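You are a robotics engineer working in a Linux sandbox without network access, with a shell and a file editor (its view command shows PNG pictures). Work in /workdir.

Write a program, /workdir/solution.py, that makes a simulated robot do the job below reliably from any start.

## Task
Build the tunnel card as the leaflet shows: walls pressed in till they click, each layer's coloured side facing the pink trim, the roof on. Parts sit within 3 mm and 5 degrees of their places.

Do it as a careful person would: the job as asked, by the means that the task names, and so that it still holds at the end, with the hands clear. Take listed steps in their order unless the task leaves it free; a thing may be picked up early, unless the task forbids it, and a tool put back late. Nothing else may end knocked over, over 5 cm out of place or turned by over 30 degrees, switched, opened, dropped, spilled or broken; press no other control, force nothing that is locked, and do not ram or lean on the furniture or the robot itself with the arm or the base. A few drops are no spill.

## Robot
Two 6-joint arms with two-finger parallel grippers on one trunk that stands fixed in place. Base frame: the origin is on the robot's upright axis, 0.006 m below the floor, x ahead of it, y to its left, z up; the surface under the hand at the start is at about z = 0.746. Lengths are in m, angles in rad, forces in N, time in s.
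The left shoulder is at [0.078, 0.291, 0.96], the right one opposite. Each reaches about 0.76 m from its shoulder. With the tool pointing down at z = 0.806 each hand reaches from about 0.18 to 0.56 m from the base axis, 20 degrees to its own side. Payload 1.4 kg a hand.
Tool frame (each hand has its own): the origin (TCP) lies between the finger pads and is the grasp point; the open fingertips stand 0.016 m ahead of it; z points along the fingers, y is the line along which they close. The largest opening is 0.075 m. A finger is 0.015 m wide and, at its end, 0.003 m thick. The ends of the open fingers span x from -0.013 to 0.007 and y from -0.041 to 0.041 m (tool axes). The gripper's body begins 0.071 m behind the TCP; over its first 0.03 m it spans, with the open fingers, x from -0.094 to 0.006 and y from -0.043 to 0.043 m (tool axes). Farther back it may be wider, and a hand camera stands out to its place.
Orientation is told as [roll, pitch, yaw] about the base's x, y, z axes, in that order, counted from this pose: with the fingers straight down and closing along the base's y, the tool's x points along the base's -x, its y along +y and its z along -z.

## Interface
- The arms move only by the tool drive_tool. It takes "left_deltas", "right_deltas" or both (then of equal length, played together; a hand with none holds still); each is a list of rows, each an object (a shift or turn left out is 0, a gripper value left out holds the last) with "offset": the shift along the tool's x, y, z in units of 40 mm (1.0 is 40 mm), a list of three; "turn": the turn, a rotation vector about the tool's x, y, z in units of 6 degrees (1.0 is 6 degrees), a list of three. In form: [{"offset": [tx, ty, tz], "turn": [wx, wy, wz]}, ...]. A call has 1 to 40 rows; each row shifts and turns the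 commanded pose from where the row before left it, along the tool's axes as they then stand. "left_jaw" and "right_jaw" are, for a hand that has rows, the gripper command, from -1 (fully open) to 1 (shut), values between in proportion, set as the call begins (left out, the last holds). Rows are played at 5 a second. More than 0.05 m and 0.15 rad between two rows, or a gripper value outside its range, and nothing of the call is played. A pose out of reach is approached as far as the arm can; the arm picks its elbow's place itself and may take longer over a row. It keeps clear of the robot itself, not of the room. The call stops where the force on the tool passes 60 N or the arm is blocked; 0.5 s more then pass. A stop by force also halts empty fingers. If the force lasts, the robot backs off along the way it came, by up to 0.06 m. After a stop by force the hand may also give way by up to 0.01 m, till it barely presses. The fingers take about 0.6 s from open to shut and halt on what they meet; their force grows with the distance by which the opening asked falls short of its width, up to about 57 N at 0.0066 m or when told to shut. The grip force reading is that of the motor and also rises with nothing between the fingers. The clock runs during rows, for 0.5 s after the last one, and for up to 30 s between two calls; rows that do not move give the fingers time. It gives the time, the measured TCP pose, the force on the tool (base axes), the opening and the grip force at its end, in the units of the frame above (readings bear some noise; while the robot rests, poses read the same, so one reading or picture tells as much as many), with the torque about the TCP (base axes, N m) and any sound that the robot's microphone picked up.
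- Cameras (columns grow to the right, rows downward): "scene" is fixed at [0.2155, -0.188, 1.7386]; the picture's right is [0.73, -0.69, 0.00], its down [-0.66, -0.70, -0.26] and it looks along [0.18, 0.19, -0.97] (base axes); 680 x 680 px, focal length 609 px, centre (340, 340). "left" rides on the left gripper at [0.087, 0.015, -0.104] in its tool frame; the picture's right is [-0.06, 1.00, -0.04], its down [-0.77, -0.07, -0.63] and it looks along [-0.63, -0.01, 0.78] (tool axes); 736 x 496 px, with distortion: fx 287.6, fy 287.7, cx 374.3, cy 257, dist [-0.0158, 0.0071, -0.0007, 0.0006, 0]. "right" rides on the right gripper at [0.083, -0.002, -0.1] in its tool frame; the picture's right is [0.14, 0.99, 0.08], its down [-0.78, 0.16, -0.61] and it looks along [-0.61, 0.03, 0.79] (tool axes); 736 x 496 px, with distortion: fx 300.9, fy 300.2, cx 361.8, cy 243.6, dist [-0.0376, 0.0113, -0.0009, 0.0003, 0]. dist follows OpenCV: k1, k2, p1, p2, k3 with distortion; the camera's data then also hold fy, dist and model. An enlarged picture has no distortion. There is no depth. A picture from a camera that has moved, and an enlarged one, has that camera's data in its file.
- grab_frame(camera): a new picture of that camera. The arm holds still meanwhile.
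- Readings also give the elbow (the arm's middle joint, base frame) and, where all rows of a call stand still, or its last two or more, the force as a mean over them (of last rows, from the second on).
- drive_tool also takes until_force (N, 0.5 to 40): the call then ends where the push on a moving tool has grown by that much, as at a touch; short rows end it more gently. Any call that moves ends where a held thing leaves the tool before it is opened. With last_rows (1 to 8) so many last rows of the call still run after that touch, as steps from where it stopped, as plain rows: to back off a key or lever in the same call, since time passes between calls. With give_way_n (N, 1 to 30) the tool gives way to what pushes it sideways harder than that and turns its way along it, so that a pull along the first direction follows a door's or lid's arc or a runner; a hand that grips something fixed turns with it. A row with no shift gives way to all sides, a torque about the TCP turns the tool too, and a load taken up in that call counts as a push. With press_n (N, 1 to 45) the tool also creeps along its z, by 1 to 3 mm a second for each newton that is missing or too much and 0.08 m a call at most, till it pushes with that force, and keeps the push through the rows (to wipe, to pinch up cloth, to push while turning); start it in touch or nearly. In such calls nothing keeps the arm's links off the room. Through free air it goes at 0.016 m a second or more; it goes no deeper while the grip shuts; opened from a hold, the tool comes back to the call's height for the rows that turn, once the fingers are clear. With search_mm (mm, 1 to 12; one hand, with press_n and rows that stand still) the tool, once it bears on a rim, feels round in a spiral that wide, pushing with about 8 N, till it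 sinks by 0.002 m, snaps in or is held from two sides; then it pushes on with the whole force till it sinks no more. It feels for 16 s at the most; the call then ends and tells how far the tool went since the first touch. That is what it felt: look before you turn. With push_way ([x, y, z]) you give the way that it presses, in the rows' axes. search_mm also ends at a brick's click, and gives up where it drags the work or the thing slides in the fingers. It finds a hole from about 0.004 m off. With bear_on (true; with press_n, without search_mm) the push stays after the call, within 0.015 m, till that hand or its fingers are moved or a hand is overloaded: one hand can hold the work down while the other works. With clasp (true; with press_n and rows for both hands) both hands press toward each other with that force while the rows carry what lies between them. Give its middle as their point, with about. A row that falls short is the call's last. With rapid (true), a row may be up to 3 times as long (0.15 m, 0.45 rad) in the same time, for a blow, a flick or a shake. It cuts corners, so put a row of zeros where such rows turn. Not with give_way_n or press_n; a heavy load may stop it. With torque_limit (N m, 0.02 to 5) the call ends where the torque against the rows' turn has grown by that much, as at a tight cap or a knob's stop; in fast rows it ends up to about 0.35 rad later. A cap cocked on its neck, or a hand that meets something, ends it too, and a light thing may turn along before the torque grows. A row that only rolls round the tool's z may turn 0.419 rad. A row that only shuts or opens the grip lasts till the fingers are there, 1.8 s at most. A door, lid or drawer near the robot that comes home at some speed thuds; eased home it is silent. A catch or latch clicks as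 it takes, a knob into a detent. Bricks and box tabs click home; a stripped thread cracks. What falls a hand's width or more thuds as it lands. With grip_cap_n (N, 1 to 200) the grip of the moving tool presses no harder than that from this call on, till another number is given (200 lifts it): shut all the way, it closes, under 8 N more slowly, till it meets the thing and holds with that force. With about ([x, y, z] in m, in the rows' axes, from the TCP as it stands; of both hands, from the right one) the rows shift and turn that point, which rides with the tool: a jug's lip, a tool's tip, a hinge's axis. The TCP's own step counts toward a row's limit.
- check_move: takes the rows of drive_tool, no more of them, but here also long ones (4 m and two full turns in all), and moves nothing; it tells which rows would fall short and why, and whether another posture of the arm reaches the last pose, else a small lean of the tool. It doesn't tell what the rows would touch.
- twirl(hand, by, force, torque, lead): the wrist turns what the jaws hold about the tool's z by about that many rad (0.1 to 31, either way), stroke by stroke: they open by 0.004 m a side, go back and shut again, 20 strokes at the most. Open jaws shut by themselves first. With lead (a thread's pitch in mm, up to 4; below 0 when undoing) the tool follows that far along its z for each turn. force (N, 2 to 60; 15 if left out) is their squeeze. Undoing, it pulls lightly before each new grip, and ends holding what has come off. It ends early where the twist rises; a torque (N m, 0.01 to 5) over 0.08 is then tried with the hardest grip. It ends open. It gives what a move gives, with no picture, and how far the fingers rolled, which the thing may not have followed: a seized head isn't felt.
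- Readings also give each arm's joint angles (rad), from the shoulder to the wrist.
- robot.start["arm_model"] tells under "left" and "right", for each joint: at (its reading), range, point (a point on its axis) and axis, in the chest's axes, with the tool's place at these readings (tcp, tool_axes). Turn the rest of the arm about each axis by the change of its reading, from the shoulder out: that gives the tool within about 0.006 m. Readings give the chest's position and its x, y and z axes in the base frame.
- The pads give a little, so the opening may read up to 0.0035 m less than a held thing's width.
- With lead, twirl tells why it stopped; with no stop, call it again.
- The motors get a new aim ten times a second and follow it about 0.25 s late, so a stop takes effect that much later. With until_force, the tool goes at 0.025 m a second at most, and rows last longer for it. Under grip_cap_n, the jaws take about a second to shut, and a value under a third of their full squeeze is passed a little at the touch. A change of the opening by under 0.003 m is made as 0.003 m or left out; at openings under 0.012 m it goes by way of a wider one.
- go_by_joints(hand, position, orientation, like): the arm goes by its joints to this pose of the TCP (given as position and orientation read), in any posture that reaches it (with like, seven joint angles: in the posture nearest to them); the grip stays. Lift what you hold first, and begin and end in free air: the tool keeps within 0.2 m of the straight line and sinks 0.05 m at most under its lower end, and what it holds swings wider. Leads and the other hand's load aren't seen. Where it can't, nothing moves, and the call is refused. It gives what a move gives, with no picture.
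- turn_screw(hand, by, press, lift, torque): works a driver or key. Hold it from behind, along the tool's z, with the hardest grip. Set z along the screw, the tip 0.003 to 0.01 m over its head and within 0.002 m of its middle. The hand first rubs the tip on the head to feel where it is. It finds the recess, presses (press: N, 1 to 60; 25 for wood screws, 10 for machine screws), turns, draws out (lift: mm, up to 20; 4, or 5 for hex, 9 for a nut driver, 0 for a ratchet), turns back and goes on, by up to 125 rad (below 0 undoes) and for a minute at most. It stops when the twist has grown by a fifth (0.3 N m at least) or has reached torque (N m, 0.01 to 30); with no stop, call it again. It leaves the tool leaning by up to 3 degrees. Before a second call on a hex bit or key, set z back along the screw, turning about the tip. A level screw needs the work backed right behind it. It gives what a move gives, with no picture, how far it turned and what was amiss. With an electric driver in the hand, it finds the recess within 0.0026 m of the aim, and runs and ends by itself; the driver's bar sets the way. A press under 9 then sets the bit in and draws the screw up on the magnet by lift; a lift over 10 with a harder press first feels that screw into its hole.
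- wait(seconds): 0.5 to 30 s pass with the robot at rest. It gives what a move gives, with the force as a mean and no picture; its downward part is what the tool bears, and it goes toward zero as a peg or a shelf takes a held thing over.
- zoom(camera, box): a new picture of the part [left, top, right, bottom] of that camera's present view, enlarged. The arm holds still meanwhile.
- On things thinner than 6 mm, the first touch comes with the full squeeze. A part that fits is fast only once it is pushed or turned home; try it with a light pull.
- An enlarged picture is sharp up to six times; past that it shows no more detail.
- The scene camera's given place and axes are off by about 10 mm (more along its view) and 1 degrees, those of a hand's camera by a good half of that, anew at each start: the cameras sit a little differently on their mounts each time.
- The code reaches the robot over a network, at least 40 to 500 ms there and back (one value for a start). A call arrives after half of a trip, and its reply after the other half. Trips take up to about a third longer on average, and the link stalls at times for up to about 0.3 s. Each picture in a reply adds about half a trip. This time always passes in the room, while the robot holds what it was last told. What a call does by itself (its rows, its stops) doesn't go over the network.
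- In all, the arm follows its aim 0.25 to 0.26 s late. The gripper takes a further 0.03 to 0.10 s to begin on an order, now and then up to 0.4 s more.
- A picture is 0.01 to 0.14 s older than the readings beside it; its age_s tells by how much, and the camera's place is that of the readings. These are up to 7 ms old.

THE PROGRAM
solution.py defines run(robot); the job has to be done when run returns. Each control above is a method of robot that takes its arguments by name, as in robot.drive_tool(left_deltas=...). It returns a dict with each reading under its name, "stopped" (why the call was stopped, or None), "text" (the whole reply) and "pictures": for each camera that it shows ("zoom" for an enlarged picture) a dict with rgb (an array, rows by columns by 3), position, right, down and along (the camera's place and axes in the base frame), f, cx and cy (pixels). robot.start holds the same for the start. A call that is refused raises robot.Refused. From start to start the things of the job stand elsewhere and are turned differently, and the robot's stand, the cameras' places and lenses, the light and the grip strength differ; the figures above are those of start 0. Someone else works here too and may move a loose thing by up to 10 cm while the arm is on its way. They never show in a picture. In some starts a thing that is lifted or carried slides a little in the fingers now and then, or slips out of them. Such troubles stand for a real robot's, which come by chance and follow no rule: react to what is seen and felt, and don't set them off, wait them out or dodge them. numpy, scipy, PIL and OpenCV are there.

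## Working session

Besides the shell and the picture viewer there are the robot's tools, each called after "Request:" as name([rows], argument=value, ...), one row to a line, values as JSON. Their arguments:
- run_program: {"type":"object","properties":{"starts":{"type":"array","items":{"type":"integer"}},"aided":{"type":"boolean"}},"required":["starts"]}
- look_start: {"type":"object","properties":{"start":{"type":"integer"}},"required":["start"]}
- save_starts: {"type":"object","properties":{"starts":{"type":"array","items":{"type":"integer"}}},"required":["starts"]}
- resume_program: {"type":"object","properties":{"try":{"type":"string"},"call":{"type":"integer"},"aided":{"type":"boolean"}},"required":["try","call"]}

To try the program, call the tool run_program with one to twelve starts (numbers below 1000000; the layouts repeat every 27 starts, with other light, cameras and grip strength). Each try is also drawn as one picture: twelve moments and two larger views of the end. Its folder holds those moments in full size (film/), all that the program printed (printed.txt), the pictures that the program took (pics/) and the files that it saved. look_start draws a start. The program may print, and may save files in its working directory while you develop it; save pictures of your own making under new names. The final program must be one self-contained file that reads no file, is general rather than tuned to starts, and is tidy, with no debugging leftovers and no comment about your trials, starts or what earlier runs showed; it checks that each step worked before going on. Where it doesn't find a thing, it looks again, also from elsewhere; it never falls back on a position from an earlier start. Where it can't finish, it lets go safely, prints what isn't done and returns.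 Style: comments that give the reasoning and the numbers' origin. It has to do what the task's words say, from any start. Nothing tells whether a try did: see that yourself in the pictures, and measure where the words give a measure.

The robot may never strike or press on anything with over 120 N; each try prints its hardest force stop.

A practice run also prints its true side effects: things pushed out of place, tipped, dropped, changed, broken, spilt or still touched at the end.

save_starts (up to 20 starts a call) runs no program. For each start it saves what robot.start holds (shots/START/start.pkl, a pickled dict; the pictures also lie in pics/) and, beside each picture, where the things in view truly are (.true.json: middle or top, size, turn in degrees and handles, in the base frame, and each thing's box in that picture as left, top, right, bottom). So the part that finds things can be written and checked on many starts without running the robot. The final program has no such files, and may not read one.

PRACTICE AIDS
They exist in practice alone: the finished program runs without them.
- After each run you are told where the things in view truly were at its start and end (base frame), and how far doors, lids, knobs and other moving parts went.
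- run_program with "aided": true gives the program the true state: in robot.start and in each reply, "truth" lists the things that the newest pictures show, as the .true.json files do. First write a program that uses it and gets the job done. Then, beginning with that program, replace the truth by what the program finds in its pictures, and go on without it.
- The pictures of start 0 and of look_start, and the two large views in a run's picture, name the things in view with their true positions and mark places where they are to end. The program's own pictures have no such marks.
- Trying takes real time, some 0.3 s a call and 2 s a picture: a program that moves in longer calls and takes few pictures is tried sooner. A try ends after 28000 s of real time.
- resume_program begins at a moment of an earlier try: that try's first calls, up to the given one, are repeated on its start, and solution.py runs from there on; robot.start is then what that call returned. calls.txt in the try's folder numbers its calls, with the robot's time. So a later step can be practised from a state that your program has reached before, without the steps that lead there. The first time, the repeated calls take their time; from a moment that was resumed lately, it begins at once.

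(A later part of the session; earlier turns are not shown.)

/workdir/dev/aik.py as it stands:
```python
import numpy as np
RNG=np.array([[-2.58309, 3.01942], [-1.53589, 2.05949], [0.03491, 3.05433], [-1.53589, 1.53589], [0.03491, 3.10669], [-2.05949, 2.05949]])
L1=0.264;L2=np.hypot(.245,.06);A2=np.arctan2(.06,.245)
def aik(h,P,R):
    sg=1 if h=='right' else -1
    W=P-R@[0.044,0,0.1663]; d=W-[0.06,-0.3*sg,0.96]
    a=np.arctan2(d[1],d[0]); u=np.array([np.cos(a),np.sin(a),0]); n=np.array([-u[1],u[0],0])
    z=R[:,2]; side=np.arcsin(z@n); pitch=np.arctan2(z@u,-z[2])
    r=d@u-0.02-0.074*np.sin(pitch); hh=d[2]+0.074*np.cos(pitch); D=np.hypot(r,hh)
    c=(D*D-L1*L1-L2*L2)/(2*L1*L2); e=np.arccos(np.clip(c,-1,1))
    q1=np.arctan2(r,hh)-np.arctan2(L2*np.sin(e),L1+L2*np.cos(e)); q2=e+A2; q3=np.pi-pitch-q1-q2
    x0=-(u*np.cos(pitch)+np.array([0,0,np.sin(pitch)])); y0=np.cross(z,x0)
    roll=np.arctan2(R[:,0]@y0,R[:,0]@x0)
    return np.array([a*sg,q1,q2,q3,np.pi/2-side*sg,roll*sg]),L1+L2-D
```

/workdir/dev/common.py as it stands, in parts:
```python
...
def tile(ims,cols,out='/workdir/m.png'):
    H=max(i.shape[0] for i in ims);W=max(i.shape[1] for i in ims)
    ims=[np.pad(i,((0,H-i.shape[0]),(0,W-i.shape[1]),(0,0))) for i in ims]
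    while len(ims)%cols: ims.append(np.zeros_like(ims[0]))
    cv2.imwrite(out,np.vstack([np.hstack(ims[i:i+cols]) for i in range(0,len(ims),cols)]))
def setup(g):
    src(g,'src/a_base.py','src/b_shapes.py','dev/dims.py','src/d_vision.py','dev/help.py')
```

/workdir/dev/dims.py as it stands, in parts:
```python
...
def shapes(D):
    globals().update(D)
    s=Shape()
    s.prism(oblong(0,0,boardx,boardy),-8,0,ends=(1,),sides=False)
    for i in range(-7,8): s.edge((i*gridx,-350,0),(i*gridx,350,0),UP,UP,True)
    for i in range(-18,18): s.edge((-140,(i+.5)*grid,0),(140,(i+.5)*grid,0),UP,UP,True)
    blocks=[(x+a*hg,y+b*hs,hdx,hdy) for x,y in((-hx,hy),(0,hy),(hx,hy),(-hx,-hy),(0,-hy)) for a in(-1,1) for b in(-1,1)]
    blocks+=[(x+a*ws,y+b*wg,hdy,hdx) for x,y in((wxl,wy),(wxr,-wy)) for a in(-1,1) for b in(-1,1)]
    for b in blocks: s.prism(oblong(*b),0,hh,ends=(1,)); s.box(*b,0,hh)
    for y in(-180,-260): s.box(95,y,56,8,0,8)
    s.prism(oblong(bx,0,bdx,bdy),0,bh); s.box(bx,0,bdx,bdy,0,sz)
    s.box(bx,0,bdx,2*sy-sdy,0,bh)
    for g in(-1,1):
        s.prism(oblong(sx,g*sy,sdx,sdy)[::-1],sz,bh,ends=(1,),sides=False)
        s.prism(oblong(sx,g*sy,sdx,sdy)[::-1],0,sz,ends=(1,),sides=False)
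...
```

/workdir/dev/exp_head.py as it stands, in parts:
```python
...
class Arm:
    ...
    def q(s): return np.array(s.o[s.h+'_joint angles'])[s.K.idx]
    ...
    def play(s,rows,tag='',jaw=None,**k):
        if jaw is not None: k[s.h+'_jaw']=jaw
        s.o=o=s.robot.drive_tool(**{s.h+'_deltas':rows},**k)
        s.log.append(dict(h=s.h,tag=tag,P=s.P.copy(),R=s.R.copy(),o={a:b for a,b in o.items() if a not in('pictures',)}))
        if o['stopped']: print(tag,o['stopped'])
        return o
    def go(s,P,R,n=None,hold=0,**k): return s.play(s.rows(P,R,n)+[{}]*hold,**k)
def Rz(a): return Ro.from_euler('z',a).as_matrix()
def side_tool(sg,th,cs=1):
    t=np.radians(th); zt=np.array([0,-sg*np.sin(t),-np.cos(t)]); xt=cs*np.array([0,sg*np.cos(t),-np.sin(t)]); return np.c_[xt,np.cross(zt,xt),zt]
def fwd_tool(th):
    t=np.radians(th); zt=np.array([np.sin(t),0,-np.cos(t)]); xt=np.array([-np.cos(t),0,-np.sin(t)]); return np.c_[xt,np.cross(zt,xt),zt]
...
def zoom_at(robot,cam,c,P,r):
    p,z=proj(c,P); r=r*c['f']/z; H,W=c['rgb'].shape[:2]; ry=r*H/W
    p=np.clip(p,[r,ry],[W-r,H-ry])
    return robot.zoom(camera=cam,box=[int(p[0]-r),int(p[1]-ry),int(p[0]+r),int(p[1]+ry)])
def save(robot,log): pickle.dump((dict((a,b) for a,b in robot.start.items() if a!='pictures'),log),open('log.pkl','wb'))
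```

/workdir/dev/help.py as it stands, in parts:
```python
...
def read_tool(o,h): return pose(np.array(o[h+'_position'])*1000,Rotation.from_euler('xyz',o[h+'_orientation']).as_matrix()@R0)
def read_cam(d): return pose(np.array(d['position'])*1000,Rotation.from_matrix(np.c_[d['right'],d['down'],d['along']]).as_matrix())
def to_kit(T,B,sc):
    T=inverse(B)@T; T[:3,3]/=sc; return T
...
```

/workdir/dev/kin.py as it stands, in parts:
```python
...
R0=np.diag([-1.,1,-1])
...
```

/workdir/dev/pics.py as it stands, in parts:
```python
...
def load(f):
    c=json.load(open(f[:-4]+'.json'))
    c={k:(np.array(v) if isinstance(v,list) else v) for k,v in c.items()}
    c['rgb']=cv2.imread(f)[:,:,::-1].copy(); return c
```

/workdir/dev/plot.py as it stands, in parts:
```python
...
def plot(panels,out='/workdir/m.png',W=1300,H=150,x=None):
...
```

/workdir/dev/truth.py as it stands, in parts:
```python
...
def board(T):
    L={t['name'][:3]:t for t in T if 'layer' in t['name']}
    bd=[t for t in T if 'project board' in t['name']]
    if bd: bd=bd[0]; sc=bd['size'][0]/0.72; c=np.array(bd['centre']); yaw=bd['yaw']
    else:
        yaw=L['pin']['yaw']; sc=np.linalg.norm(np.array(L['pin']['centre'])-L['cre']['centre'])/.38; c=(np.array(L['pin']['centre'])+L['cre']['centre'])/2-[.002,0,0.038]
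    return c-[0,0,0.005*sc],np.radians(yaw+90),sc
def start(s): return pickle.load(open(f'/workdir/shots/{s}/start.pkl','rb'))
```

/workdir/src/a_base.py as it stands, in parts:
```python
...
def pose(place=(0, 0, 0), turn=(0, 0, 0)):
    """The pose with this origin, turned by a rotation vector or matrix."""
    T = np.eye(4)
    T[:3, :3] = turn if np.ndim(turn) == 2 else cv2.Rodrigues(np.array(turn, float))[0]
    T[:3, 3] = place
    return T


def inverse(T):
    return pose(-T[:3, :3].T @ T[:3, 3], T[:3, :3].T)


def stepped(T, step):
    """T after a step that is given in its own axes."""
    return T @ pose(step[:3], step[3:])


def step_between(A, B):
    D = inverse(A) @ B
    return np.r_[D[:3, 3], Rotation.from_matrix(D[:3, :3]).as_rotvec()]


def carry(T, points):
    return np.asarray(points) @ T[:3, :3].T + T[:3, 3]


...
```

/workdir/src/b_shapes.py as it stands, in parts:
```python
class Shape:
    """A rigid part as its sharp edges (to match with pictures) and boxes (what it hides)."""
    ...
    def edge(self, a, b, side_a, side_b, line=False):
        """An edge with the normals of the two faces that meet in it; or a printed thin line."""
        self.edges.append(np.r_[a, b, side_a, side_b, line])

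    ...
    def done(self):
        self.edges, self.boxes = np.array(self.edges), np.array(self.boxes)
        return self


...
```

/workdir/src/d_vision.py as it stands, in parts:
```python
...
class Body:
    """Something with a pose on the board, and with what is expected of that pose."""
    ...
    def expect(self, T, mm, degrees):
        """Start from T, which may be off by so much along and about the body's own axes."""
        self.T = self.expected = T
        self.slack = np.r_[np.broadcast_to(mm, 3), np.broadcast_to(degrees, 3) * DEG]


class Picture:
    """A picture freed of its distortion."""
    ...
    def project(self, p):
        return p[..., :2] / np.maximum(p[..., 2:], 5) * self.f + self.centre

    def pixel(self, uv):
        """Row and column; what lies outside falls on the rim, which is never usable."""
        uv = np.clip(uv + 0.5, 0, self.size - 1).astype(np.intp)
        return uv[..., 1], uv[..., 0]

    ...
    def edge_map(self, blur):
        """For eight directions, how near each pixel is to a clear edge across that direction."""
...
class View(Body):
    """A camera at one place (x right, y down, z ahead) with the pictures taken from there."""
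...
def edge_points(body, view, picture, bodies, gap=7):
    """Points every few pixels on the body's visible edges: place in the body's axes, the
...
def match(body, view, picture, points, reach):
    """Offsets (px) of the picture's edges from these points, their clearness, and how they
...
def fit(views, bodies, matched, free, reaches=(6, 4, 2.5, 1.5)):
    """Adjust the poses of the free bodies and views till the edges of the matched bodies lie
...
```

View /workdir/m.png

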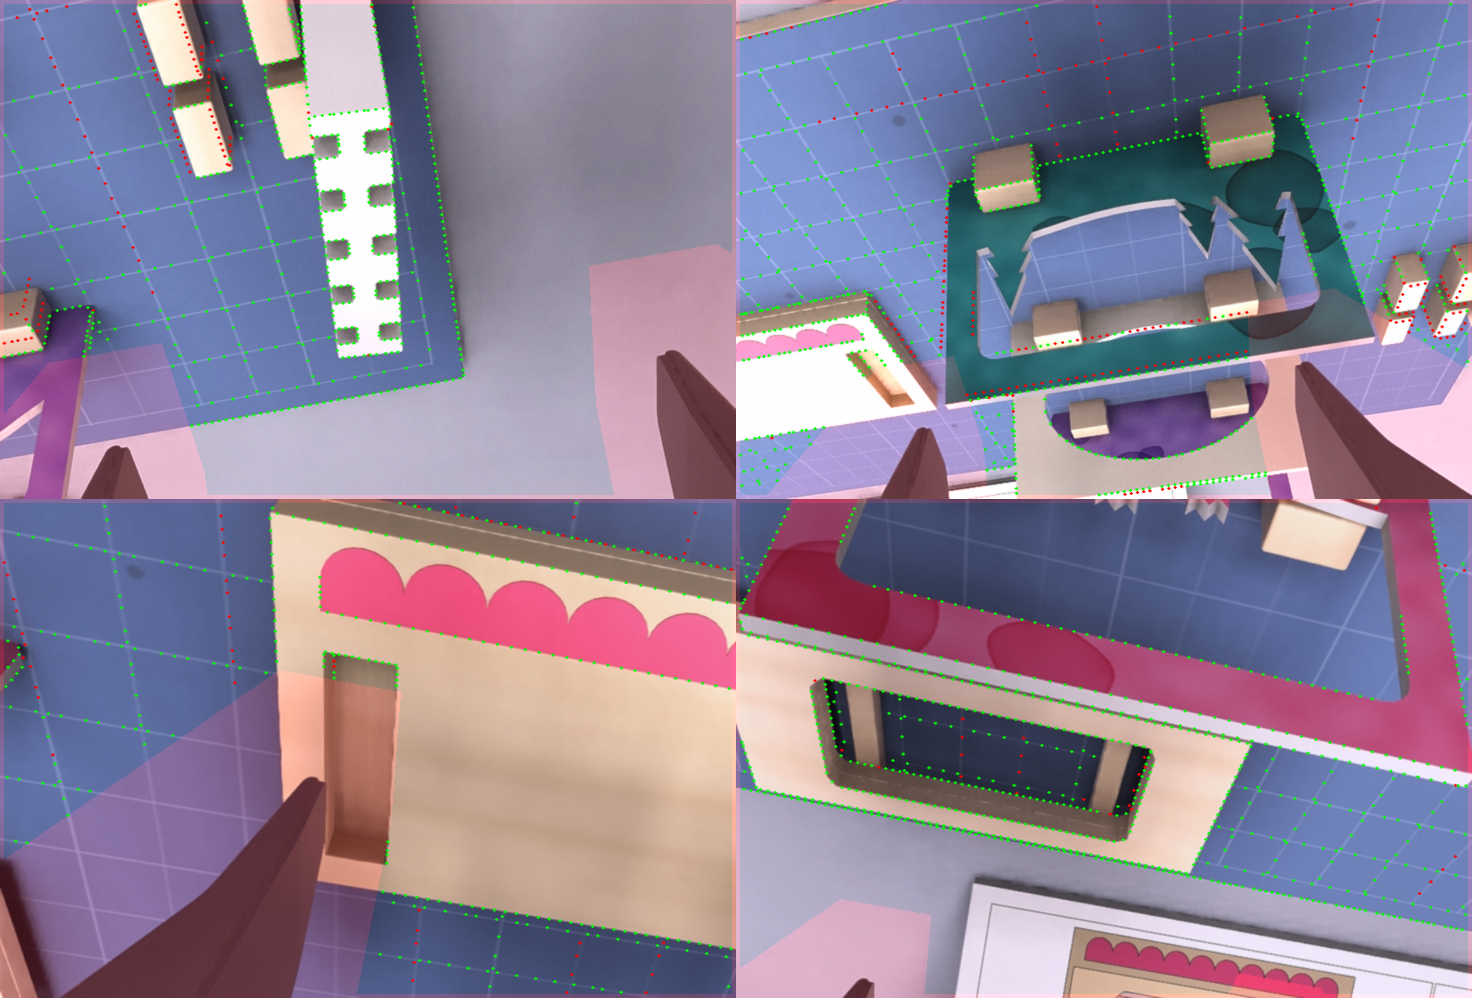

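```bash
cd /workdir && python3 - <<'E'
import re
s=open('dev/dims.py').read()
s=s.replace("((-hx,hy),(0,hy),(hx,hy),(-hx,-hy),(0,-hy))","((-85,hy),(0,hy),(90,hy),(-80,-hy),(5,-hy))")
new=dict(sx=10.,sy=63.,sdx=51.,sdy=13.,sz=4.,tx=-24.,ty=70.,hdx=10.,hg=7.,wg=11.5,pitch=9.8,winz=77.,ea=47.,ez=46.,rwx=41.6,rwy=100.,rc=3.)
for k,v in new.items(): s=re.sub(r'\b%s=[-\d.]+'%k,f'{k}={v}',s,1)
open('dev/dims.py','w').write(s)
E
python3 a6.py | tail -17 | head -9
cat > a7.py <<'E'
from dev.common import *
setup(globals())
from scipy.optimize import least_squares
from aik import aik
cal,D,_=pickle.load(open('cal2.pkl','rb'))
Q0=np.array([0,0,np.pi/2,np.pi/2,np.pi/2,0])
PT=np.array([[60,0,919],[80,0,960],[80,0,1224],[325,0,1284],[325,0,1210],[325,0,1175.]])
def chain(h,q,extra=None):
    sg=1 if h=='right' else -1
    AX=np.array([[0,0,sg],[0,1,0],[0,1,0],[0,1,0],[-sg,0,0],[0,0,-sg]],float)
    T=pose((0,-300*sg,0)); Ts=[]
    for i in range(6):
        T=T@pose(PT[i])
        if extra is not None: T=stepped(T,extra[i])
        T=T@pose((0,0,0),AX[i]*(q[i]-Q0[i]))@pose(-PT[i]); Ts.append(T)
    return T@pose((281,0,1043.7),R0),Ts,AX
COM=np.array([[80,0,1090,1.4],[210,0,1270,1.0],[345,0,1240,.45],[325,0,1190,.35],[325,0,1130,.6]])
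def torq(h,q):
    _,Ts,AX=chain(h,q); t=np.zeros(6)
    for i in range(1,6):
        a=Ts[i][:3,:3]@AX[i]; p=carry(Ts[i],PT[i])
        for k in range(i,6): t[i]+=np.cross(carry(Ts[k],COM[k-1,:3])-p,[0,0,-9.81e-3*COM[k-1,3]])@a
    return t
for run,res in cal.items():
    st,log=pickle.load(open(f'runs/{run}/log.pkl','rb')); c,yaw,sc=truth.board(st['truth']); B=pose(c*1000,(0,0,yaw))
    res=[r for r in res if r['r']>.5]
    for r in res:
        T=read_tool(r['o'],r['h']); r['q']=aik(r['h'],T[:3,3]/1000,T[:3,:3])[0]; r['tau']=torq(r['h'],r['q'])
    print(np.std([step_between(res[0]['M'],r['M'])*[1,1,1,1e3,1e3,1e3] for r in res if r['h']=='left'],0))
    for name,sg in(('off',(.05,1e-6,1e-6,1e-6)),('off+flex',(.05,.02,1e-6,1e-6)),('off+flex+gain',(.05,.02,.03,1e-6)),('off+flex+geom',(.05,.02,1e-6,1)),):
        sig=np.r_[10,10,10,.02,.02,.02,.05,np.tile(np.r_[[6]*3,[.02]*3,[sg[0]]*6,[sg[1]]*6,[sg[2]]*6,np.tile([2,2,2,.01,.01,.01],6)*sg[3]],2)]
        act=sig>1e-5
        def f(z,raw=False):
            x=np.zeros(len(sig)); x[act]=z*sig[act]; Bx=stepped(B,x[:6]); out=[]
            for r in res:
                p=x[7:].reshape(2,-1)[int(r['h']=='right')]
                T=chain(r['h'],r['q']+p[6:12]+p[12:18]*r['tau']+p[18:24]*(r['q']-Q0),p[24:].reshape(6,6) if sg[3]>.1 else None)[0]
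                T=stepped(T@inverse(r['M']),p[:6]); A=pose((0,0,150))
                out.append(step_between(to_kit(T,Bx,sc+x[6])@A,r['T']@A)/[1,1,1,.004,.004,.004])
            if raw: return x,np.array(out)*[1,1,1,4,4,4]
            return np.r_[np.ravel(out)/.4,z]
        z=least_squares(f,np.zeros(act.sum()),loss='soft_l1',f_scale=3,max_nfev=8).x; x,e=f(z,True)
        print(run,name,'rms',e.std(0),'B',x[:6]/[1,1,1,DEG,DEG,DEG],'ds %.4f'%x[6])
        if name!='off+flex+geom':
          for p in x[7:].reshape(2,-1): print('    cam',p[:6]/[1,1,1,DEG,DEG,DEG],'off',p[6:12]/DEG,'flex',p[12:18]*1e3, p[18:24]*1e3 if sg[2]>.01 else '')
E
time python3 a7.py
```

```text
bx=2.03, bdx=83.96, bdy=155.88, bh=11.88, sx=10.00, sy=62.99, sdx=51.11, sdy=13.09, sz=4.16, tx=-23.67, ty=70.07, tc=-31.00, tr=6.90, boardx=299.32, boardy=719.67, gridx=20.03, hx=87.00, hy=189.92, hs=38.02, hdy=19.76, hdx=9.88, hg=6.89, hh=17.50, wy=315.11, wxl=18.90, wxr=-40.71, ws=12.92, wg=11.71, wl=49.98, wt=12.01, wh=105.03, pitch=9.80, gw=3.85, gd=4.03, lw=121.01, lh=90.08, lt=2.90, lc=2.46, winy=50.47, winz=77.08, ea=47.01, eb=32.00, ez=46.06, rdx=59.00, rdy=150.06, rh=11.70, rwx=41.54, rwy=99.92, rc=3.04
ora [ -80.16 -189.96    0.     -0.25   -2.06   -0.09]
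pur [ 90.14 189.96   0.     0.    -0.12   0.01]
tea [-84.9  189.72  -0.     0.59  -2.01   0.45]
pin [   5.09 -190.02   -0.     -0.01   -0.1    -0.01]
cre [  0.31 189.9    0.     0.04  -0.32  -0.12]
roof [  95.15 -220.02    8.26   -0.04   -0.03   -0.07]
wall [  5.38 341.37   0.    -0.27  -0.22 174.2 ]
wall [ -40.01 -315.26    0.     -0.12    0.28  179.9 ]
[0.19 0.27 0.19 1.54 1.21 0.52]
008_start3 off rms [3.12 1.63 0.75 4.34 5.2  4.18] B [ 4.86 -5.7  -3.97  0.08  0.75 -1.05] ds 0.0020
    cam [-1.49 -3.51 -1.88 -0.41  0.18  0.16] off [ 0.61  0.86 -0.81 -1.97 -0.05 -1.29] flex [0. 0. 0. 0. 0. 0.] 
    cam [ 1.42 -2.63 -5.11 -0.53  0.17 -0.  ] off [-1.05  0.59  0.26 -1.45 -0.7   0.15] flex [0. 0. 0. 0. 0. 0.] 
008_start3 off+flex rms [3.17 1.53 0.92 4.63 5.06 3.69] B [ 3.83 -1.1   2.13  0.09  0.7  -0.55] ds -0.0049
    cam [-0.97 -2.3  -1.72 -0.31  0.14  0.33] off [ 0.4  -1.05 -0.35 -1.67 -0.02 -0.87] flex [-0.    1.72  0.69  0.61  0.97  0.  ] 
    cam [ 1.53 -2.51 -3.38 -0.4   0.12  0.05] off [-0.34 -0.05 -0.48 -0.57 -0.72  0.3 ] flex [-0.    0.82 -0.54  3.71  0.76  0.  ] 
008_start3 off+flex+gain rms [3.23 1.74 1.18 5.2  6.25 5.18] B [ 3.97 -0.19  3.25  0.03  0.62 -0.22] ds -0.0080
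    cam [-0.31 -1.73 -0.99 -0.14  0.05  0.16] off [ 0.37 -0.51 -0.12 -1.28  0.15 -0.6 ] flex [-0.    0.12 -0.04 -0.83  0.24  0.  ] [ 2.77  1.54 -2.93  3.91 -1.07 -2.12]
    cam [ 0.95 -1.64 -1.7  -0.17  0.13  0.05] off [-0.19 -0.18 -0.24 -0.64 -0.76  0.1 ] flex [-0.    0.58 -0.86  0.93  0.14 -0.  ] [-1.53  0.41 -1.02 -0.22 -0.62 -0.66]
008_start3 off+flex+geom rms [3.16 1.52 0.89 4.35 4.96 3.78] B [ 3.48 -0.88  2.15  0.09  0.63 -0.5 ] ds -0.0057
[0.15 0.15 0.15 0.84 0.89 0.52]
008_start4 off rms [2.95 1.   1.46 2.31 3.23 2.79] B [-13.91  -9.93   3.06  -0.19   0.36  -0.83] ds 0.0023
    cam [ 2.93 -0.01  0.29  0.02 -0.66 -0.7 ] off [ 1.29 -0.11  0.25  1.5  -0.21 -0.99] flex [0. 0. 0. 0. 0. 0.] 
    cam [ 1.93 -4.24 10.1   0.52 -0.43 -0.08] off [-0.6  -0.35 -0.1   5.14  2.98  2.06] flex [0. 0. 0. 0. 0. 0.] 
008_start4 off+flex rms [2.62 1.32 1.37 4.68 3.7  3.66] B [-12.73  -8.23  -2.11  -0.13   0.25  -0.69] ds 0.0080
    cam [ 2.89  0.34  0.06  0.05 -0.79 -0.82] off [ 0.94 -0.78 -0.24  0.32 -0.07 -1.02] flex [ 0.    0.98  5.39  4.78  0.52 -0.  ] 
    cam [ 1.08 -2.85  7.31  0.8  -0.62 -0.12] off [-0.19  1.01  0.    3.52  2.71  2.24] flex [-0.   -1.78  1.66  0.76 -5.68  0.  ] 
008_start4 off+flex+gain rms [2.73 1.18 1.12 3.77 3.17 3.33] B [-9.45 -5.71 -2.45  0.09 -0.2  -0.26] ds 0.0108
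    cam [ 2.54 -0.34 -0.11  0.08 -0.64 -0.64] off [ 0.51 -0.65 -0.05  0.27  0.12 -1.02] flex [ 0.   -0.01  5.09  2.74  0.11  0.  ] [ 6.53  1.01 -3.35 -0.27 -0.   -0.79]
    cam [ 0.45 -0.95  3.69  0.61 -0.51 -0.05] off [0.03 1.28 0.2  2.28 2.73 1.92] flex [ 0.   -0.79  1.82 -0.35 -1.26  0.  ] [-8.37 -4.88  1.19 -0.09  5.65  0.04]
008_start4 off+flex+geom rms [2.66 1.06 1.2  3.39 3.04 3.1 ] B [-9.26 -6.03 -2.04  0.02 -0.17 -0.31] ds 0.0103<stdin>:5: DeprecationWarning: 'count' is passed as positional argument

real	0m49.004s
user	0m53.494s
sys	0m0.089s
```

```bash
cd /workdir && python3 - <<'E'
s=open('a7.py').read()
s=s[:s.index("    print(np.std(")]
s+='''
    for name,sg in(('off',(.05,1e-6,1e-6,1e-6)),('off+flex',(.05,.02,1e-6,1e-6)),('off+flex+gain',(.05,.02,.03,1e-6)),('off+flex+geom',(.05,.02,1e-6,1)),):
        sig=np.r_[3,3,1,.002,.002,.01,.05,np.tile(np.r_[[6]*3,[.02]*3,[sg[0]]*6,[sg[1]]*6,[sg[2]]*6,np.tile([2,2,2,.01,.01,.01],6)*sg[3]],2)]
        act=sig>1e-5
        def f(z,raw=False):
            x=np.zeros(len(sig)); x[act]=z*sig[act]; Bx=stepped(B,x[:6]); out=[]; dq=[]
            for r in res:
                p=x[7:].reshape(2,-1)[int(r['h']=='right')]
                qq=r['q']+p[6:12]+p[12:18]*r['tau']+p[18:24]*(r['q']-Q0)
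                T=chain(r['h'],qq,p[24:].reshape(6,6) if sg[3]>.1 else None)[0]
                T=stepped(T@inverse(r['M']),p[:6]); A=pose((0,0,150))
                out.append(step_between(to_kit(T,Bx,sc+x[6])@A,r['T']@A)/[1,1,1,.004,.004,.004])
                if raw:
                    X=r['T'].copy(); X[:3,3]*=sc+x[6]; X=Bx@X@inverse(stepped(inverse(r['M']),p[:6])); dq.append(aik(r['h'],X[:3,3]/1000,X[:3,:3])[0]-qq)
            if raw: return x,np.array(out)*[1,1,1,4,4,4],np.array(dq)
            return np.ravel(out)/.4
        z=np.zeros(act.sum())
        for it in range(2):
            e=f(z); J=np.array([(f(z+d*1e-3)-e)/1e-3 for d in np.eye(len(z))]).T; dz=0*z; w=np.ones(len(e))
            for k in range(10):
                dz=-np.linalg.solve(J.T@(J*w[:,None])+np.eye(len(z)),J.T@(w*e)+z)
                w=np.repeat(1/(1+((e+J@dz).reshape(-1,6)**2).mean(1)/9),6)
            z+=dz
        x,e,dq=f(z,True)
        print(run,name,'mad',1.48*np.median(abs(e),0),'B',x[:6]/[1,1,1,DEG,DEG,DEG],'ds %.4f'%x[6])
        if name=='off+flex':
          for p in x[7:].reshape(2,-1): print('    cam',p[:6]/[1,1,1,DEG,DEG,DEG],'off',p[6:12]/DEG,'flex',p[12:18]*1e3, p[18:24]*1e3 if sg[2]>.01 else '')
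          from plot import plot
          q=np.array([r['q'] for r in res]); d=np.tanh(np.diff(q,axis=0,prepend=q[:1])*30)
          plot([(f'j{j}',[np.clip(dq[:,j]*1e3,-20,20),d[:,j]*3]) for j in range(6)]+[('xyz',np.clip(e[:,:3].T,-5,5))],f'/workdir/m{run[-1]}.png',W=700,H=120)
tile([cv2.imread('m3.png'),cv2.imread('m4.png')],2)
'''
open('a7.py','w').write(s)
E
export OMP_NUM_THREADS=1; time python3 a7.py
```

```text
008_start3 off mad [0.6  0.84 0.52 2.8  3.38 2.64] B [ 5.4  -6.22 -2.18  0.    0.56 -1.08] ds 0.0023
008_start3 off+flex mad [0.57 0.65 0.45 1.46 2.48 1.68] B [ 2.87 -4.97 -2.53  0.11  0.78 -1.02] ds 0.0001
    cam [-1.1  -3.56 -1.21 -0.47  0.21  0.39] off [ 0.68 -0.14 -0.83 -1.98 -0.2  -1.  ] flex [ 0.    1.05  1.25  8.43 15.12  0.  ] 
    cam [ 1.76 -3.26 -3.8  -0.55  0.04  0.01] off [-0.99 -0.47  0.38 -1.28 -0.89  0.12] flex [ 0.    1.11  0.48  5.33 13.32  0.  ] 
008_start3 off+flex+gain mad [0.53 0.58 0.49 1.33 2.26 2.23] B [ 3.4  -3.43 -2.48  0.15  0.77 -0.84] ds -0.0022
008_start3 off+flex+geom mad [0.53 0.45 0.37 0.93 2.2  1.42] B [ 3.06 -3.88  0.21  0.02  0.1  -0.87] ds -0.0026
008_start4 off mad [0.71 0.58 0.84 2.39 2.9  2.78] B [-11.34  -9.02   0.63  -0.09   0.28  -0.66] ds 0.0038
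008_start4 off+flex mad [0.61 0.47 0.73 1.17 2.65 1.46] B [-12.82  -8.41   0.16  -0.12   0.43  -0.53] ds 0.0027
    cam [ 2.96 -0.79  1.38 -0.02 -0.61 -0.63] off [ 1.02 -0.58  0.2   1.18 -0.31 -0.91] flex [ 0.    1.    0.93  8.01 11.11  0.  ] 
    cam [ 0.86 -3.57  8.76  0.43 -0.52 -0.12] off [-0.26  0.29 -0.12  4.23  2.73  2.13] flex [ 0.    0.44 -0.17 11.84 15.31  0.  ] 
008_start4 off+flex+gain mad [0.57 0.47 0.68 0.87 2.41 1.12] B [-12.28  -8.41  -0.35  -0.11   0.43  -0.56] ds 0.0024
008_start4 off+flex+geom mad [0.52 0.3  0.57 0.77 2.21 1.3 ] B [-8.83 -5.97  0.31  0.    0.03 -0.36] ds 0.0027
real	0m14.083s
user	0m13.928s
sys	0m0.068s
```

View /workdir/m.png

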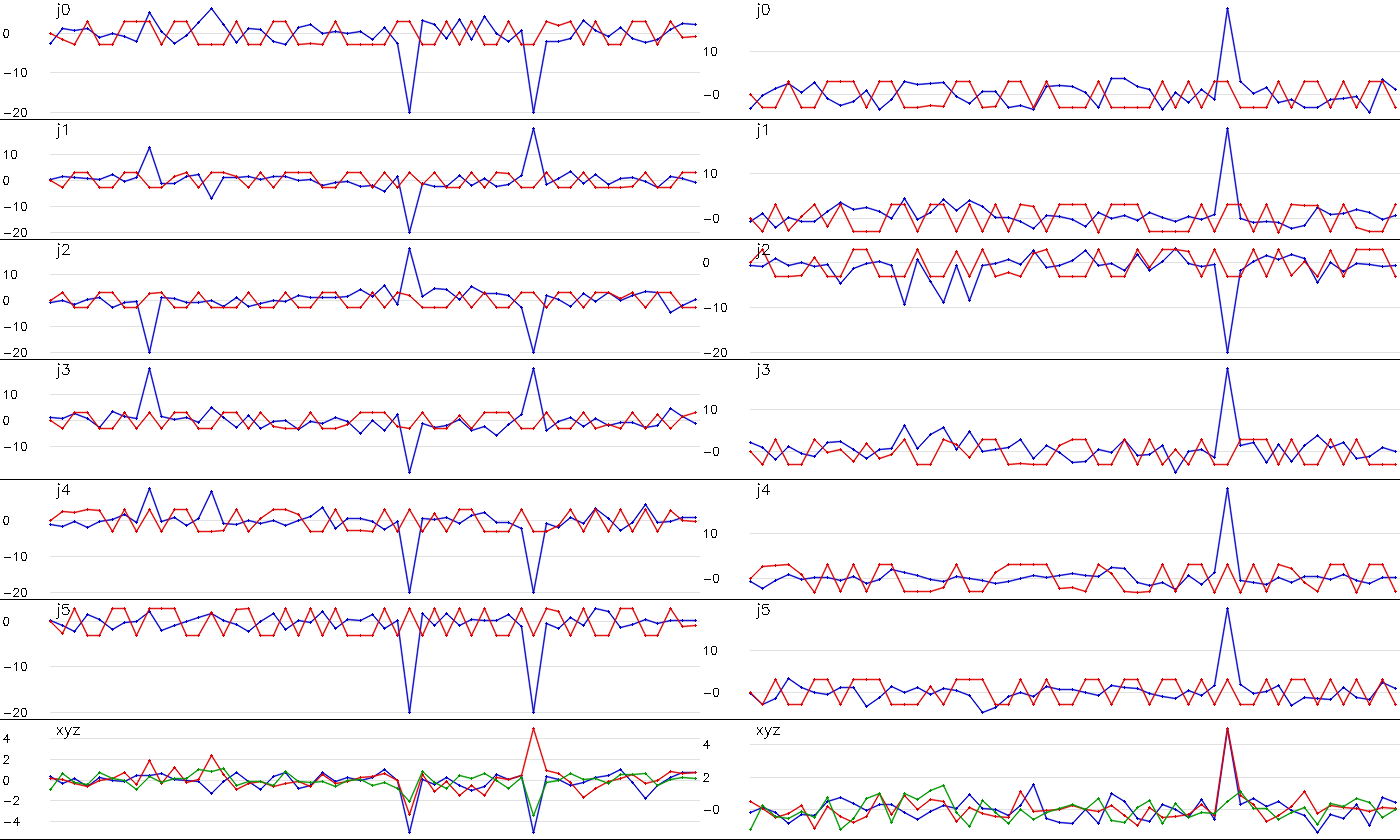

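```bash
cd /workdir && cat > dev/e.py <<'E'
def run(robot):
    log=[]; A=Arm(robot,'right',log); L=Arm(robot,'left',log)
    L.go([0.27,0.42,0.99],fwd_tool(0))
    c=robot.start['pictures']['scene']
    for R,j in((side_tool(-1,-10),0),(Rz(-.35)@fwd_tool(0),0)):
        A.go([0.30,-0.42,1.0],R,hold=3,jaw=j)
        zoom_at(robot,'scene',c,[0.32,-0.42,1.05],0.11)
    A.go([0.40,-0.42,1.0],fwd_tool(50),hold=3,jaw=-1)
    for j in(-1,0,0.6,1):
        A.play([{}]*4,jaw=j)
        p=robot.grab_frame(camera='right')['pictures']['right']; log[-1]['pic']='f'; zoom_at(robot,'right',p,A.P-A.R[:,2]*.02,0.07)
    save(robot,log)
E
cat dev/kin.py dev/aik.py dev/exp_head.py dev/e.py > solution.py
```

```text
(no output)
```

Request:
run_program(starts=[6])

```text
start 6: the program ran to its end; ended at 22 s after 18 calls; force stops 0; side effects: none; picture: runs/009_start6/film.png
truly, at the start (base frame, m): orange sky layer middle [0.358, -0.216, 0.796], turned -94.0 degrees; purple hill layer middle [0.549, 0.144, 0.788], turned -94.0 degrees; teal tree layer middle [0.379, 0.155, 0.791], turned -94.0 degrees; pink tulip layer middle [0.443, -0.221, 0.794], turned -94.0 degrees; cream window layer middle [0.46, 0.149, 0.796], turned -94.0 degrees; tunnel card roof middle [0.529, -0.256, 0.765], turned -94.0 degrees; white grooved wall middle [0.489, 0.27, 0.803], turned 86.0 degrees; white grooved wall middle [0.391, -0.34, 0.803], turned 86.0 degrees; tunnel card base middle [0.452, -0.036, 0.758], turned -94.0 degrees; blue project board middle [0.45, -0.036, 0.757], turned -94.0 degrees; tunnel card leaflet middle [0.715, -0.091, 0.877], turned -95.0 degrees
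truly, at the end (base frame, m): orange sky layer middle [0.358, -0.216, 0.796], turned -94.0 degrees; purple hill layer middle [0.549, 0.144, 0.788], turned -94.0 degrees; teal tree layer middle [0.379, 0.155, 0.791], turned -94.0 degrees; pink tulip layer middle [0.443, -0.221, 0.794], turned -94.0 degrees; cream window layer middle [0.46, 0.149, 0.796], turned -94.0 degrees; tunnel card roof middle [0.529, -0.256, 0.765], turned -94.0 degrees; white grooved wall middle [0.489, 0.27, 0.803], turned 86.0 degrees; white grooved wall middle [0.391, -0.34, 0.803], turned 86.0 degrees; beech feed block middle [0.45, 0.685, 0.769], turned -140.0 degrees
```

```bash
cd /workdir && cat > a8.py <<'E'
from dev.common import *
setup(globals())
fs=sorted(glob.glob('runs/009_start6/pics/*zoom.png'))
st,log=pickle.load(open('runs/009_start6/log.pkl','rb')); print([l['o']['right_opening'] for l in log])
ims=[]
for f,l in zip([fs[i] for i in(0,1,2,5)],[log[i] for i in(1,2,4,7)]):
    d=load(f); im=np.uint8(255*np.clip(d['rgb'][:,:,::-1]/200,0,1)**.55).copy(); M=inverse(read_cam(d))@read_tool(l['o'],'right'); pic=Picture(d)
    for g in(-1,1):
      for z in(16,0,-20,-40,-71):
        for x in(7,-8):
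            cv2.circle(im,tuple(np.int32(pic.project(carry(M,[x,g*l['o']['right_opening']*500,z])))),2,(0,0,255) if x>0 else (255,0,0),-1)
    ims.append(im)
tile(ims,2)
Ms=np.array([step_between(np.eye(4),inverse(read_tool(st,h))@read_cam(st['pictures'][h])) for st in map(truth.start,range(40)) for h in('left','right')])
print(Ms.mean(0),Ms.std(0),Ms.min(0),Ms.max(0)); print([(int(st['pictures']['left']['f'])) for st in map(truth.start,range(40))])
E
python3 a8.py
```

```text
[0.0749, 0.0381, 0.0381, 0.0749, 0.0749, 0.0381, 0.015, 0.0]
[  81.3     0.22 -101.88   -0.51   -0.51    1.51] [3.19 9.14 2.21 0.06 0.07 0.12] [  72.69  -13.45 -105.27   -0.64   -0.66    1.32] [ 87.67  15.13 -93.    -0.38  -0.37   1.7 ]
[287, 315, 342, 305, 260, 247, 282, 246, 287, 280, 289, 309, 241, 256, 308, 280, 303, 290, 240, 281, 244, 265, 267, 269, 282, 242, 270, 319, 262, 305, 338, 282, 255, 277, 298, 252, 254, 288, 301, 285]
```

View /workdir/m.png

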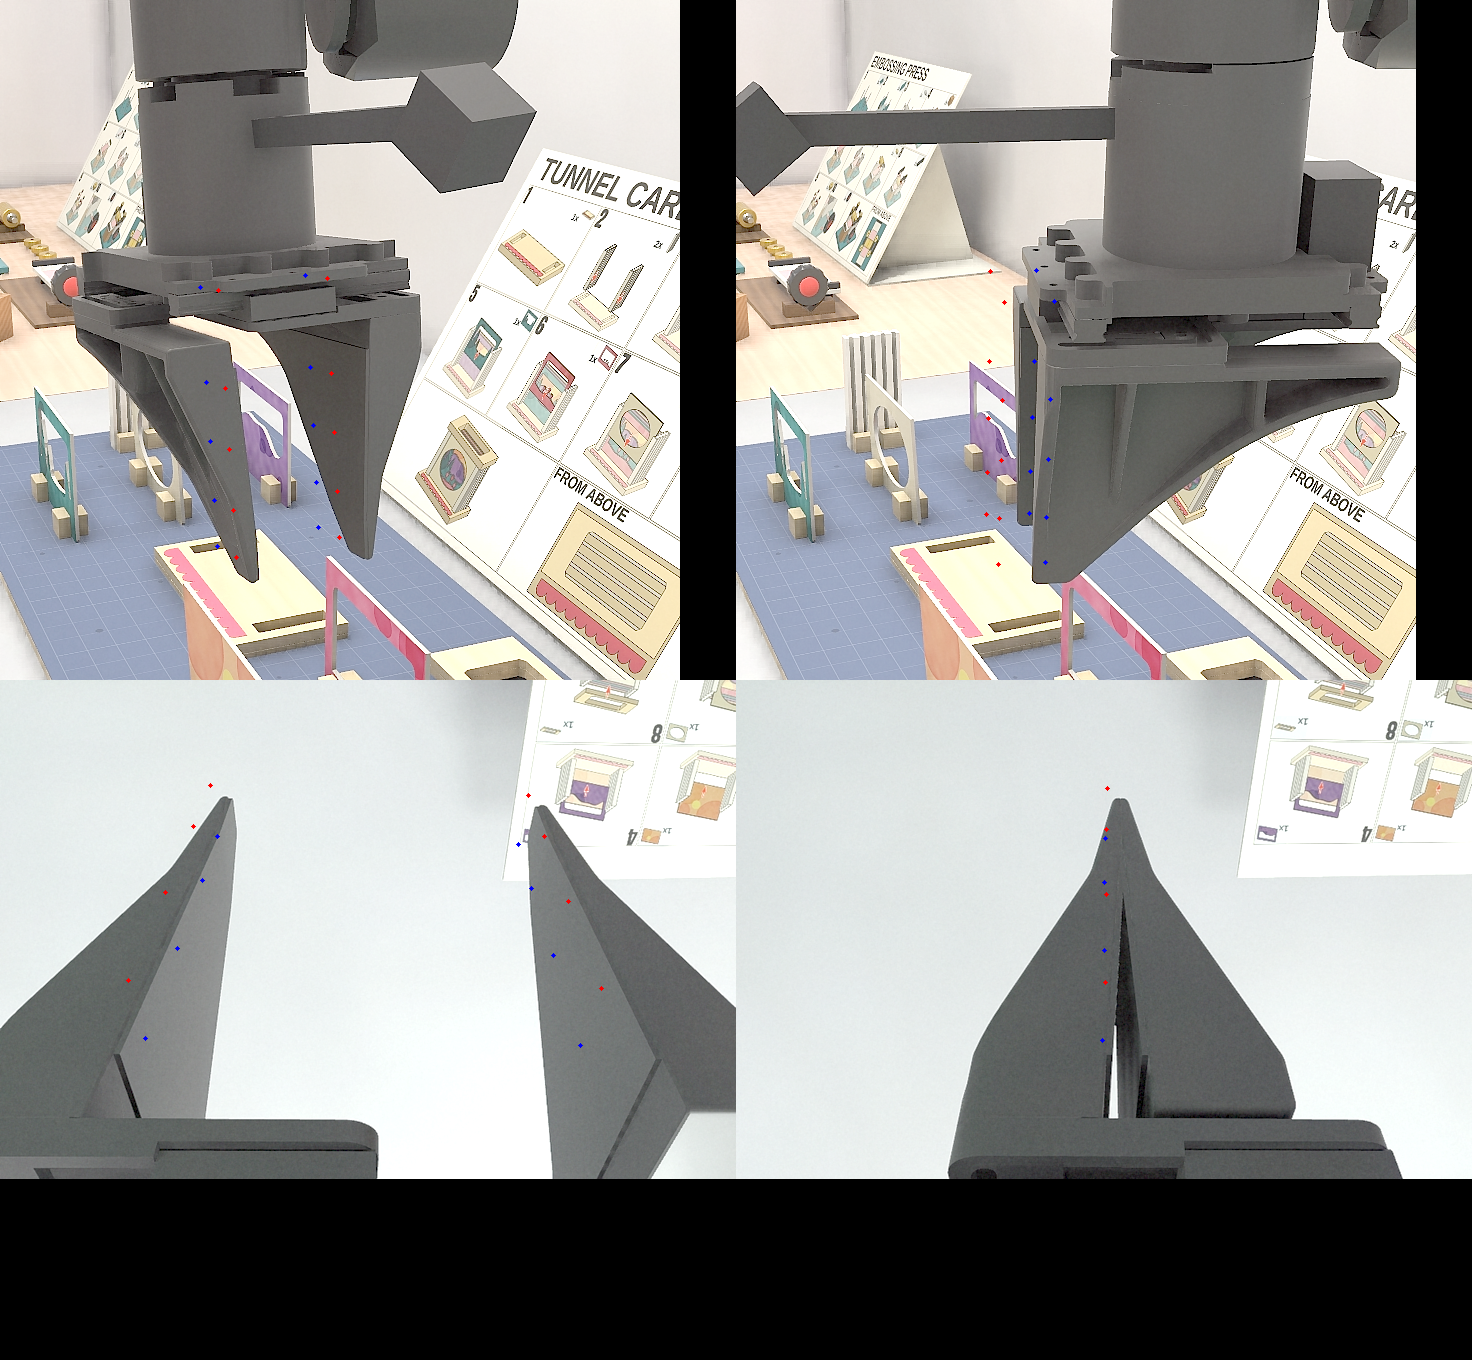

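```bash
cd /workdir && cat >> src/d_vision.py <<'E'


def edge_scores(body, views, bodies, poses, blur, most=160):
    """How well the body's edges, as now visible, would lie on edges at each of these poses."""
    total, count = np.zeros(len(poses)), 1
    for view in views:
        picture = view.pictures[0]
        p, normal, _ = edge_points(body, view, picture, bodies, gap=4)
        p, normal = p[::len(p) // most + 1], normal[::len(p) // most + 1]
        way = np.rint(np.arctan2(normal[:, 1], normal[:, 0]) / np.pi * 8).astype(int) % 8
        M = np.float32(inverse(view.T) @ poses)
        at = picture.project(np.float32(p) @ M[:, :3, :3].transpose(0, 2, 1) + M[:, None, :3, 3])
        total += picture.edge_map(blur)[(*picture.pixel(at), way)].sum(1)
        count += len(p)
    return total / count


def search(body, views, bodies, random, blurs=(8, 6, 4, 3, 2, 2)):
    """Move the body to where its edges fit best within its slack: for errors too large for fit."""
    mean, spread = np.zeros(6), np.diag(body.slack ** 2)
    for blur in blurs:
        steps = random.multivariate_normal(mean, spread, 1500)
        poses = np.tile(np.eye(4), (len(steps), 1, 1))
        poses[:, :3, :3] = Rotation.from_rotvec(steps[:, 3:]).as_matrix()
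        poses[:, :3, 3] = steps[:, :3]
        score = edge_scores(body, views, bodies, body.expected @ poses, blur)
        best = steps[np.argsort(score - 0.002 * ((steps / body.slack) ** 2).sum(1))[-40:]]
        mean, spread = best.mean(0), 1.7 * np.cov(best.T)
        body.T = stepped(body.expected, best[-1])
E
cat > a9.py <<'E'
from dev.common import *
setup(globals()); rng=np.random.default_rng(0)
F=np.array([(6,21,-48),(6,21,-43),(6,7.5,-17),(6,5.5,-10),(5.5,2.3,14.5),(4.5,1.5,16),(4.5,0.2,16),(-5,0,16),(-9,0,13),(-30,.3,-10),(-50,.6,-27),(-65,.8,-35)],float)
def fingers(F,op):
    s=Shape()
    for g in(-1,1):
        P=(F+[0,op/2,0])*[1,g,1]
        for i,(a,b) in enumerate(zip(P,P[1:])):
            n=(1,0,0) if i<6 else (0,-g,0); s.edge(a,b,n,n)
    s.box(0,0,1,1,-200,-199); return s.done()
items=[]
for s in range(40):
    st=truth.start(s)
    for h in('left','right'):
        d=st['pictures'][h]; items.append((f'{s}{h[0]}',inverse(read_cam(d))@read_tool(st,h),[(Picture(d),75.)]))
st,log=pickle.load(open('runs/009_start6/log.pkl','rb')); fs=sorted(glob.glob('runs/009_start6/pics/*zoom.png'))[2:]; ff=sorted(glob.glob('runs/009_start6/pics/*right.png'))[1]
items.append(('z',inverse(read_cam(load(fs[0])))@read_tool(log[4]['o'],'right'),[(Picture(load(ff)),74.9)]+[(Picture(load(f)),o) for f,o in zip(fs,(74.9,38.1,15))]))
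cal,_,_=pickle.load(open('cal2.pkl','rb'))
for run,res in cal.items():
    for h in('left','right'):
        rr=[r for r in res if r['h']==h and r['op']>10][::-1][:12]; items.append((run[-1]+h,rr[0]['M'],[(Picture(load(r['files'][0])),r['op']) for r in rr]))
B=[]
for name,M,pics in items:
    b=Body(M,fingers(F,75)); b.expect(M,5,.7); v=View(np.eye(4),[pics[0][0]]); search(b,[v],[],rng); r=fit([v],[],[b],[b],(4,3,2))[b]; b.r=r; b.name=name; b.pics=pics; B.append(b); pics[0][0].edge_maps={}
for it,reach in enumerate((4,3,3,2,2,1.5,1.5)):
    N=F.size+6*len(B); Js=[];sh=[];cl=[];own=[]
    for k,b in enumerate(B):
        for pic,op in b.pics:
            b.shape=fingers(F,op); v=View(np.eye(4),[pic]); pts=edge_points(b,v,pic,[],gap=3); s,c,jb,jv=match(b,v,pic,pts,reach); e=b.shape.edges[pts[2]]
            t=(np.linalg.norm(pts[0]-e[:,:3],axis=1)/np.linalg.norm(e[:,3:6]-e[:,:3],axis=1)); J=np.zeros((len(s),N),np.float32); n=len(F)-1
            for i in range(len(s)):
                w=pts[2][i]; g=jb[i,:3]*[1,-1 if w<n else 1,1]; w%=n; J[i,3*w:3*w+3]=g*(1-t[i]); J[i,3*w+3:3*w+6]=g*t[i]
            J[:,F.size+6*k:F.size+6*k+6]=jb; Js.append(J); sh.append(s); cl.append(c); own+=[k]*len(s)
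    J=np.vstack(Js); s=np.concatenate(sh); c=np.concatenate(cl); x=np.zeros(N); own=np.array(own)
    hold=np.r_[np.ones(F.size)*2,np.concatenate([b.slack**-2 for b in B])]; back=np.r_[np.zeros(F.size),np.concatenate([step_between(b.T,b.expected)*(b.r>.4) for b in B])]
    for w in(1,.7,.5,.4):
        W=np.float32(c/(1+((s-J@x)/(w*reach))**2)**2); x=np.linalg.solve(J.T@(J*W[:,None])+np.diag(hold),J.T@(W*s)+hold*back)
    F+=x[:F.size].reshape(F.shape); ok=(abs(s-J@x)<1)&(c>.3)
    for k,b in enumerate(B): b.T=stepped(b.T,x[F.size+6*k:][:6]); b.r=ok[own==k].mean()
print(F.round(1).tolist()); print(np.array([b.r for b in B]))
E=np.array([step_between(b.expected,b.T) for b in B if b.r>.6])/[1,1,1,DEG,DEG,DEG]; print(E.mean(0),E.std(0),abs(E).max(0))
for b in B:
    if b.name in('3l','3r','4l','4r','3left','3right','4left','4right','6r','z'): print(b.name,step_between(inverse(b.expected),inverse(b.T))/[1,1,1,DEG,DEG,DEG],step_between(b.expected,b.T)/[1,1,1,DEG,DEG,DEG])
E
export OMP_NUM_THREADS=1; time python3 a9.py
```

```text
[[5.8, 22.8, -47.8], [5.6, 21.5, -44.0], [5.7, 8.6, -13.5], [5.5, 7.5, -10.3], [5.5, 2.9, 15.5], [6.0, 1.8, 16.2], [4.7, -0.0, 16.5], [-5.2, -0.0, 16.5], [-16.2, -0.0, 4.7], [-26.1, 0.6, -6.3], [-50.0, 2.1, -33.0], [-68.2, 5.3, -34.7]]
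[0.98 0.97 0.93 0.96 0.92 0.97 0.97 0.98 0.97 0.96 0.93 0.97 0.96 0.96 0.93 0.97 0.99 0.9  0.96 0.98 0.97 1.   0.95 0.96 0.97 0.97 0.99 0.94 0.93 0.95 0.95 0.96 0.97 0.94 0.96 0.95 0.95 0.95 0.96
 0.95 0.97 0.96 0.95 0.93 0.94 0.95 0.99 0.95 0.94 0.97 0.96 0.99 0.97 0.97 0.97 0.99 0.98 0.95 0.97 0.98 0.97 0.96 0.99 0.94 0.92 0.91 0.98 0.97 0.96 0.97 0.94 0.97 0.94 0.96 0.96 0.96 0.98 0.98
 0.99 0.92 0.94 0.96 0.97 0.96 0.97]
[-0.63  0.92 -1.25 -0.04 -0.03 -0.  ] [5.6  3.31 6.39 0.33 0.38 0.32] [15.23 10.62 16.71  0.9   1.15  0.74]
3l [-1.91 -4.    0.48 -0.43  0.51  0.2 ] [-2.33  0.32 -2.01  0.43  0.53  0.14]
3r [ 2.24 -4.5  -1.45 -0.48 -0.06  0.19] [-3.94 -1.31 -0.9   0.15  0.47 -0.17]
4l [ 2.27 -1.74  3.27  0.04 -0.31 -0.89] [ 0.97 -1.21 -3.79 -0.82 -0.16  0.44]
4r [-0.98 -3.56 10.57  0.4  -0.12 -0.65] [  2.52   1.27 -11.25  -0.53  -0.34   0.45]
6r [-3.41 -1.33 -5.98 -0.08  0.09  0.06] [-4.12  3.46  4.31  0.11  0.08 -0.  ]
z [-3.9  -2.01 -6.21 -0.23  0.22  0.11] [-4.53  3.66  4.38  0.25  0.22  0.03]
3left [-1.39 -3.99  0.35 -0.46  0.4   0.23] [-2.28  0.07 -1.87  0.36  0.54  0.04]
3right [ 2.32 -4.13 -1.33 -0.48 -0.01  0.23] [-3.61 -1.59 -0.78  0.22  0.46 -0.17]
4left [ 2.3  -1.96  3.22 -0.08 -0.39 -0.91] [ 0.94 -1.07 -3.74 -0.9  -0.05  0.41]
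4right [-0.77 -3.43 10.11  0.44 -0.19 -0.57] [  2.32   1.26 -10.84  -0.55  -0.37   0.34]
real	0m32.428s
user	0m30.404s
sys	0m2.507s
```

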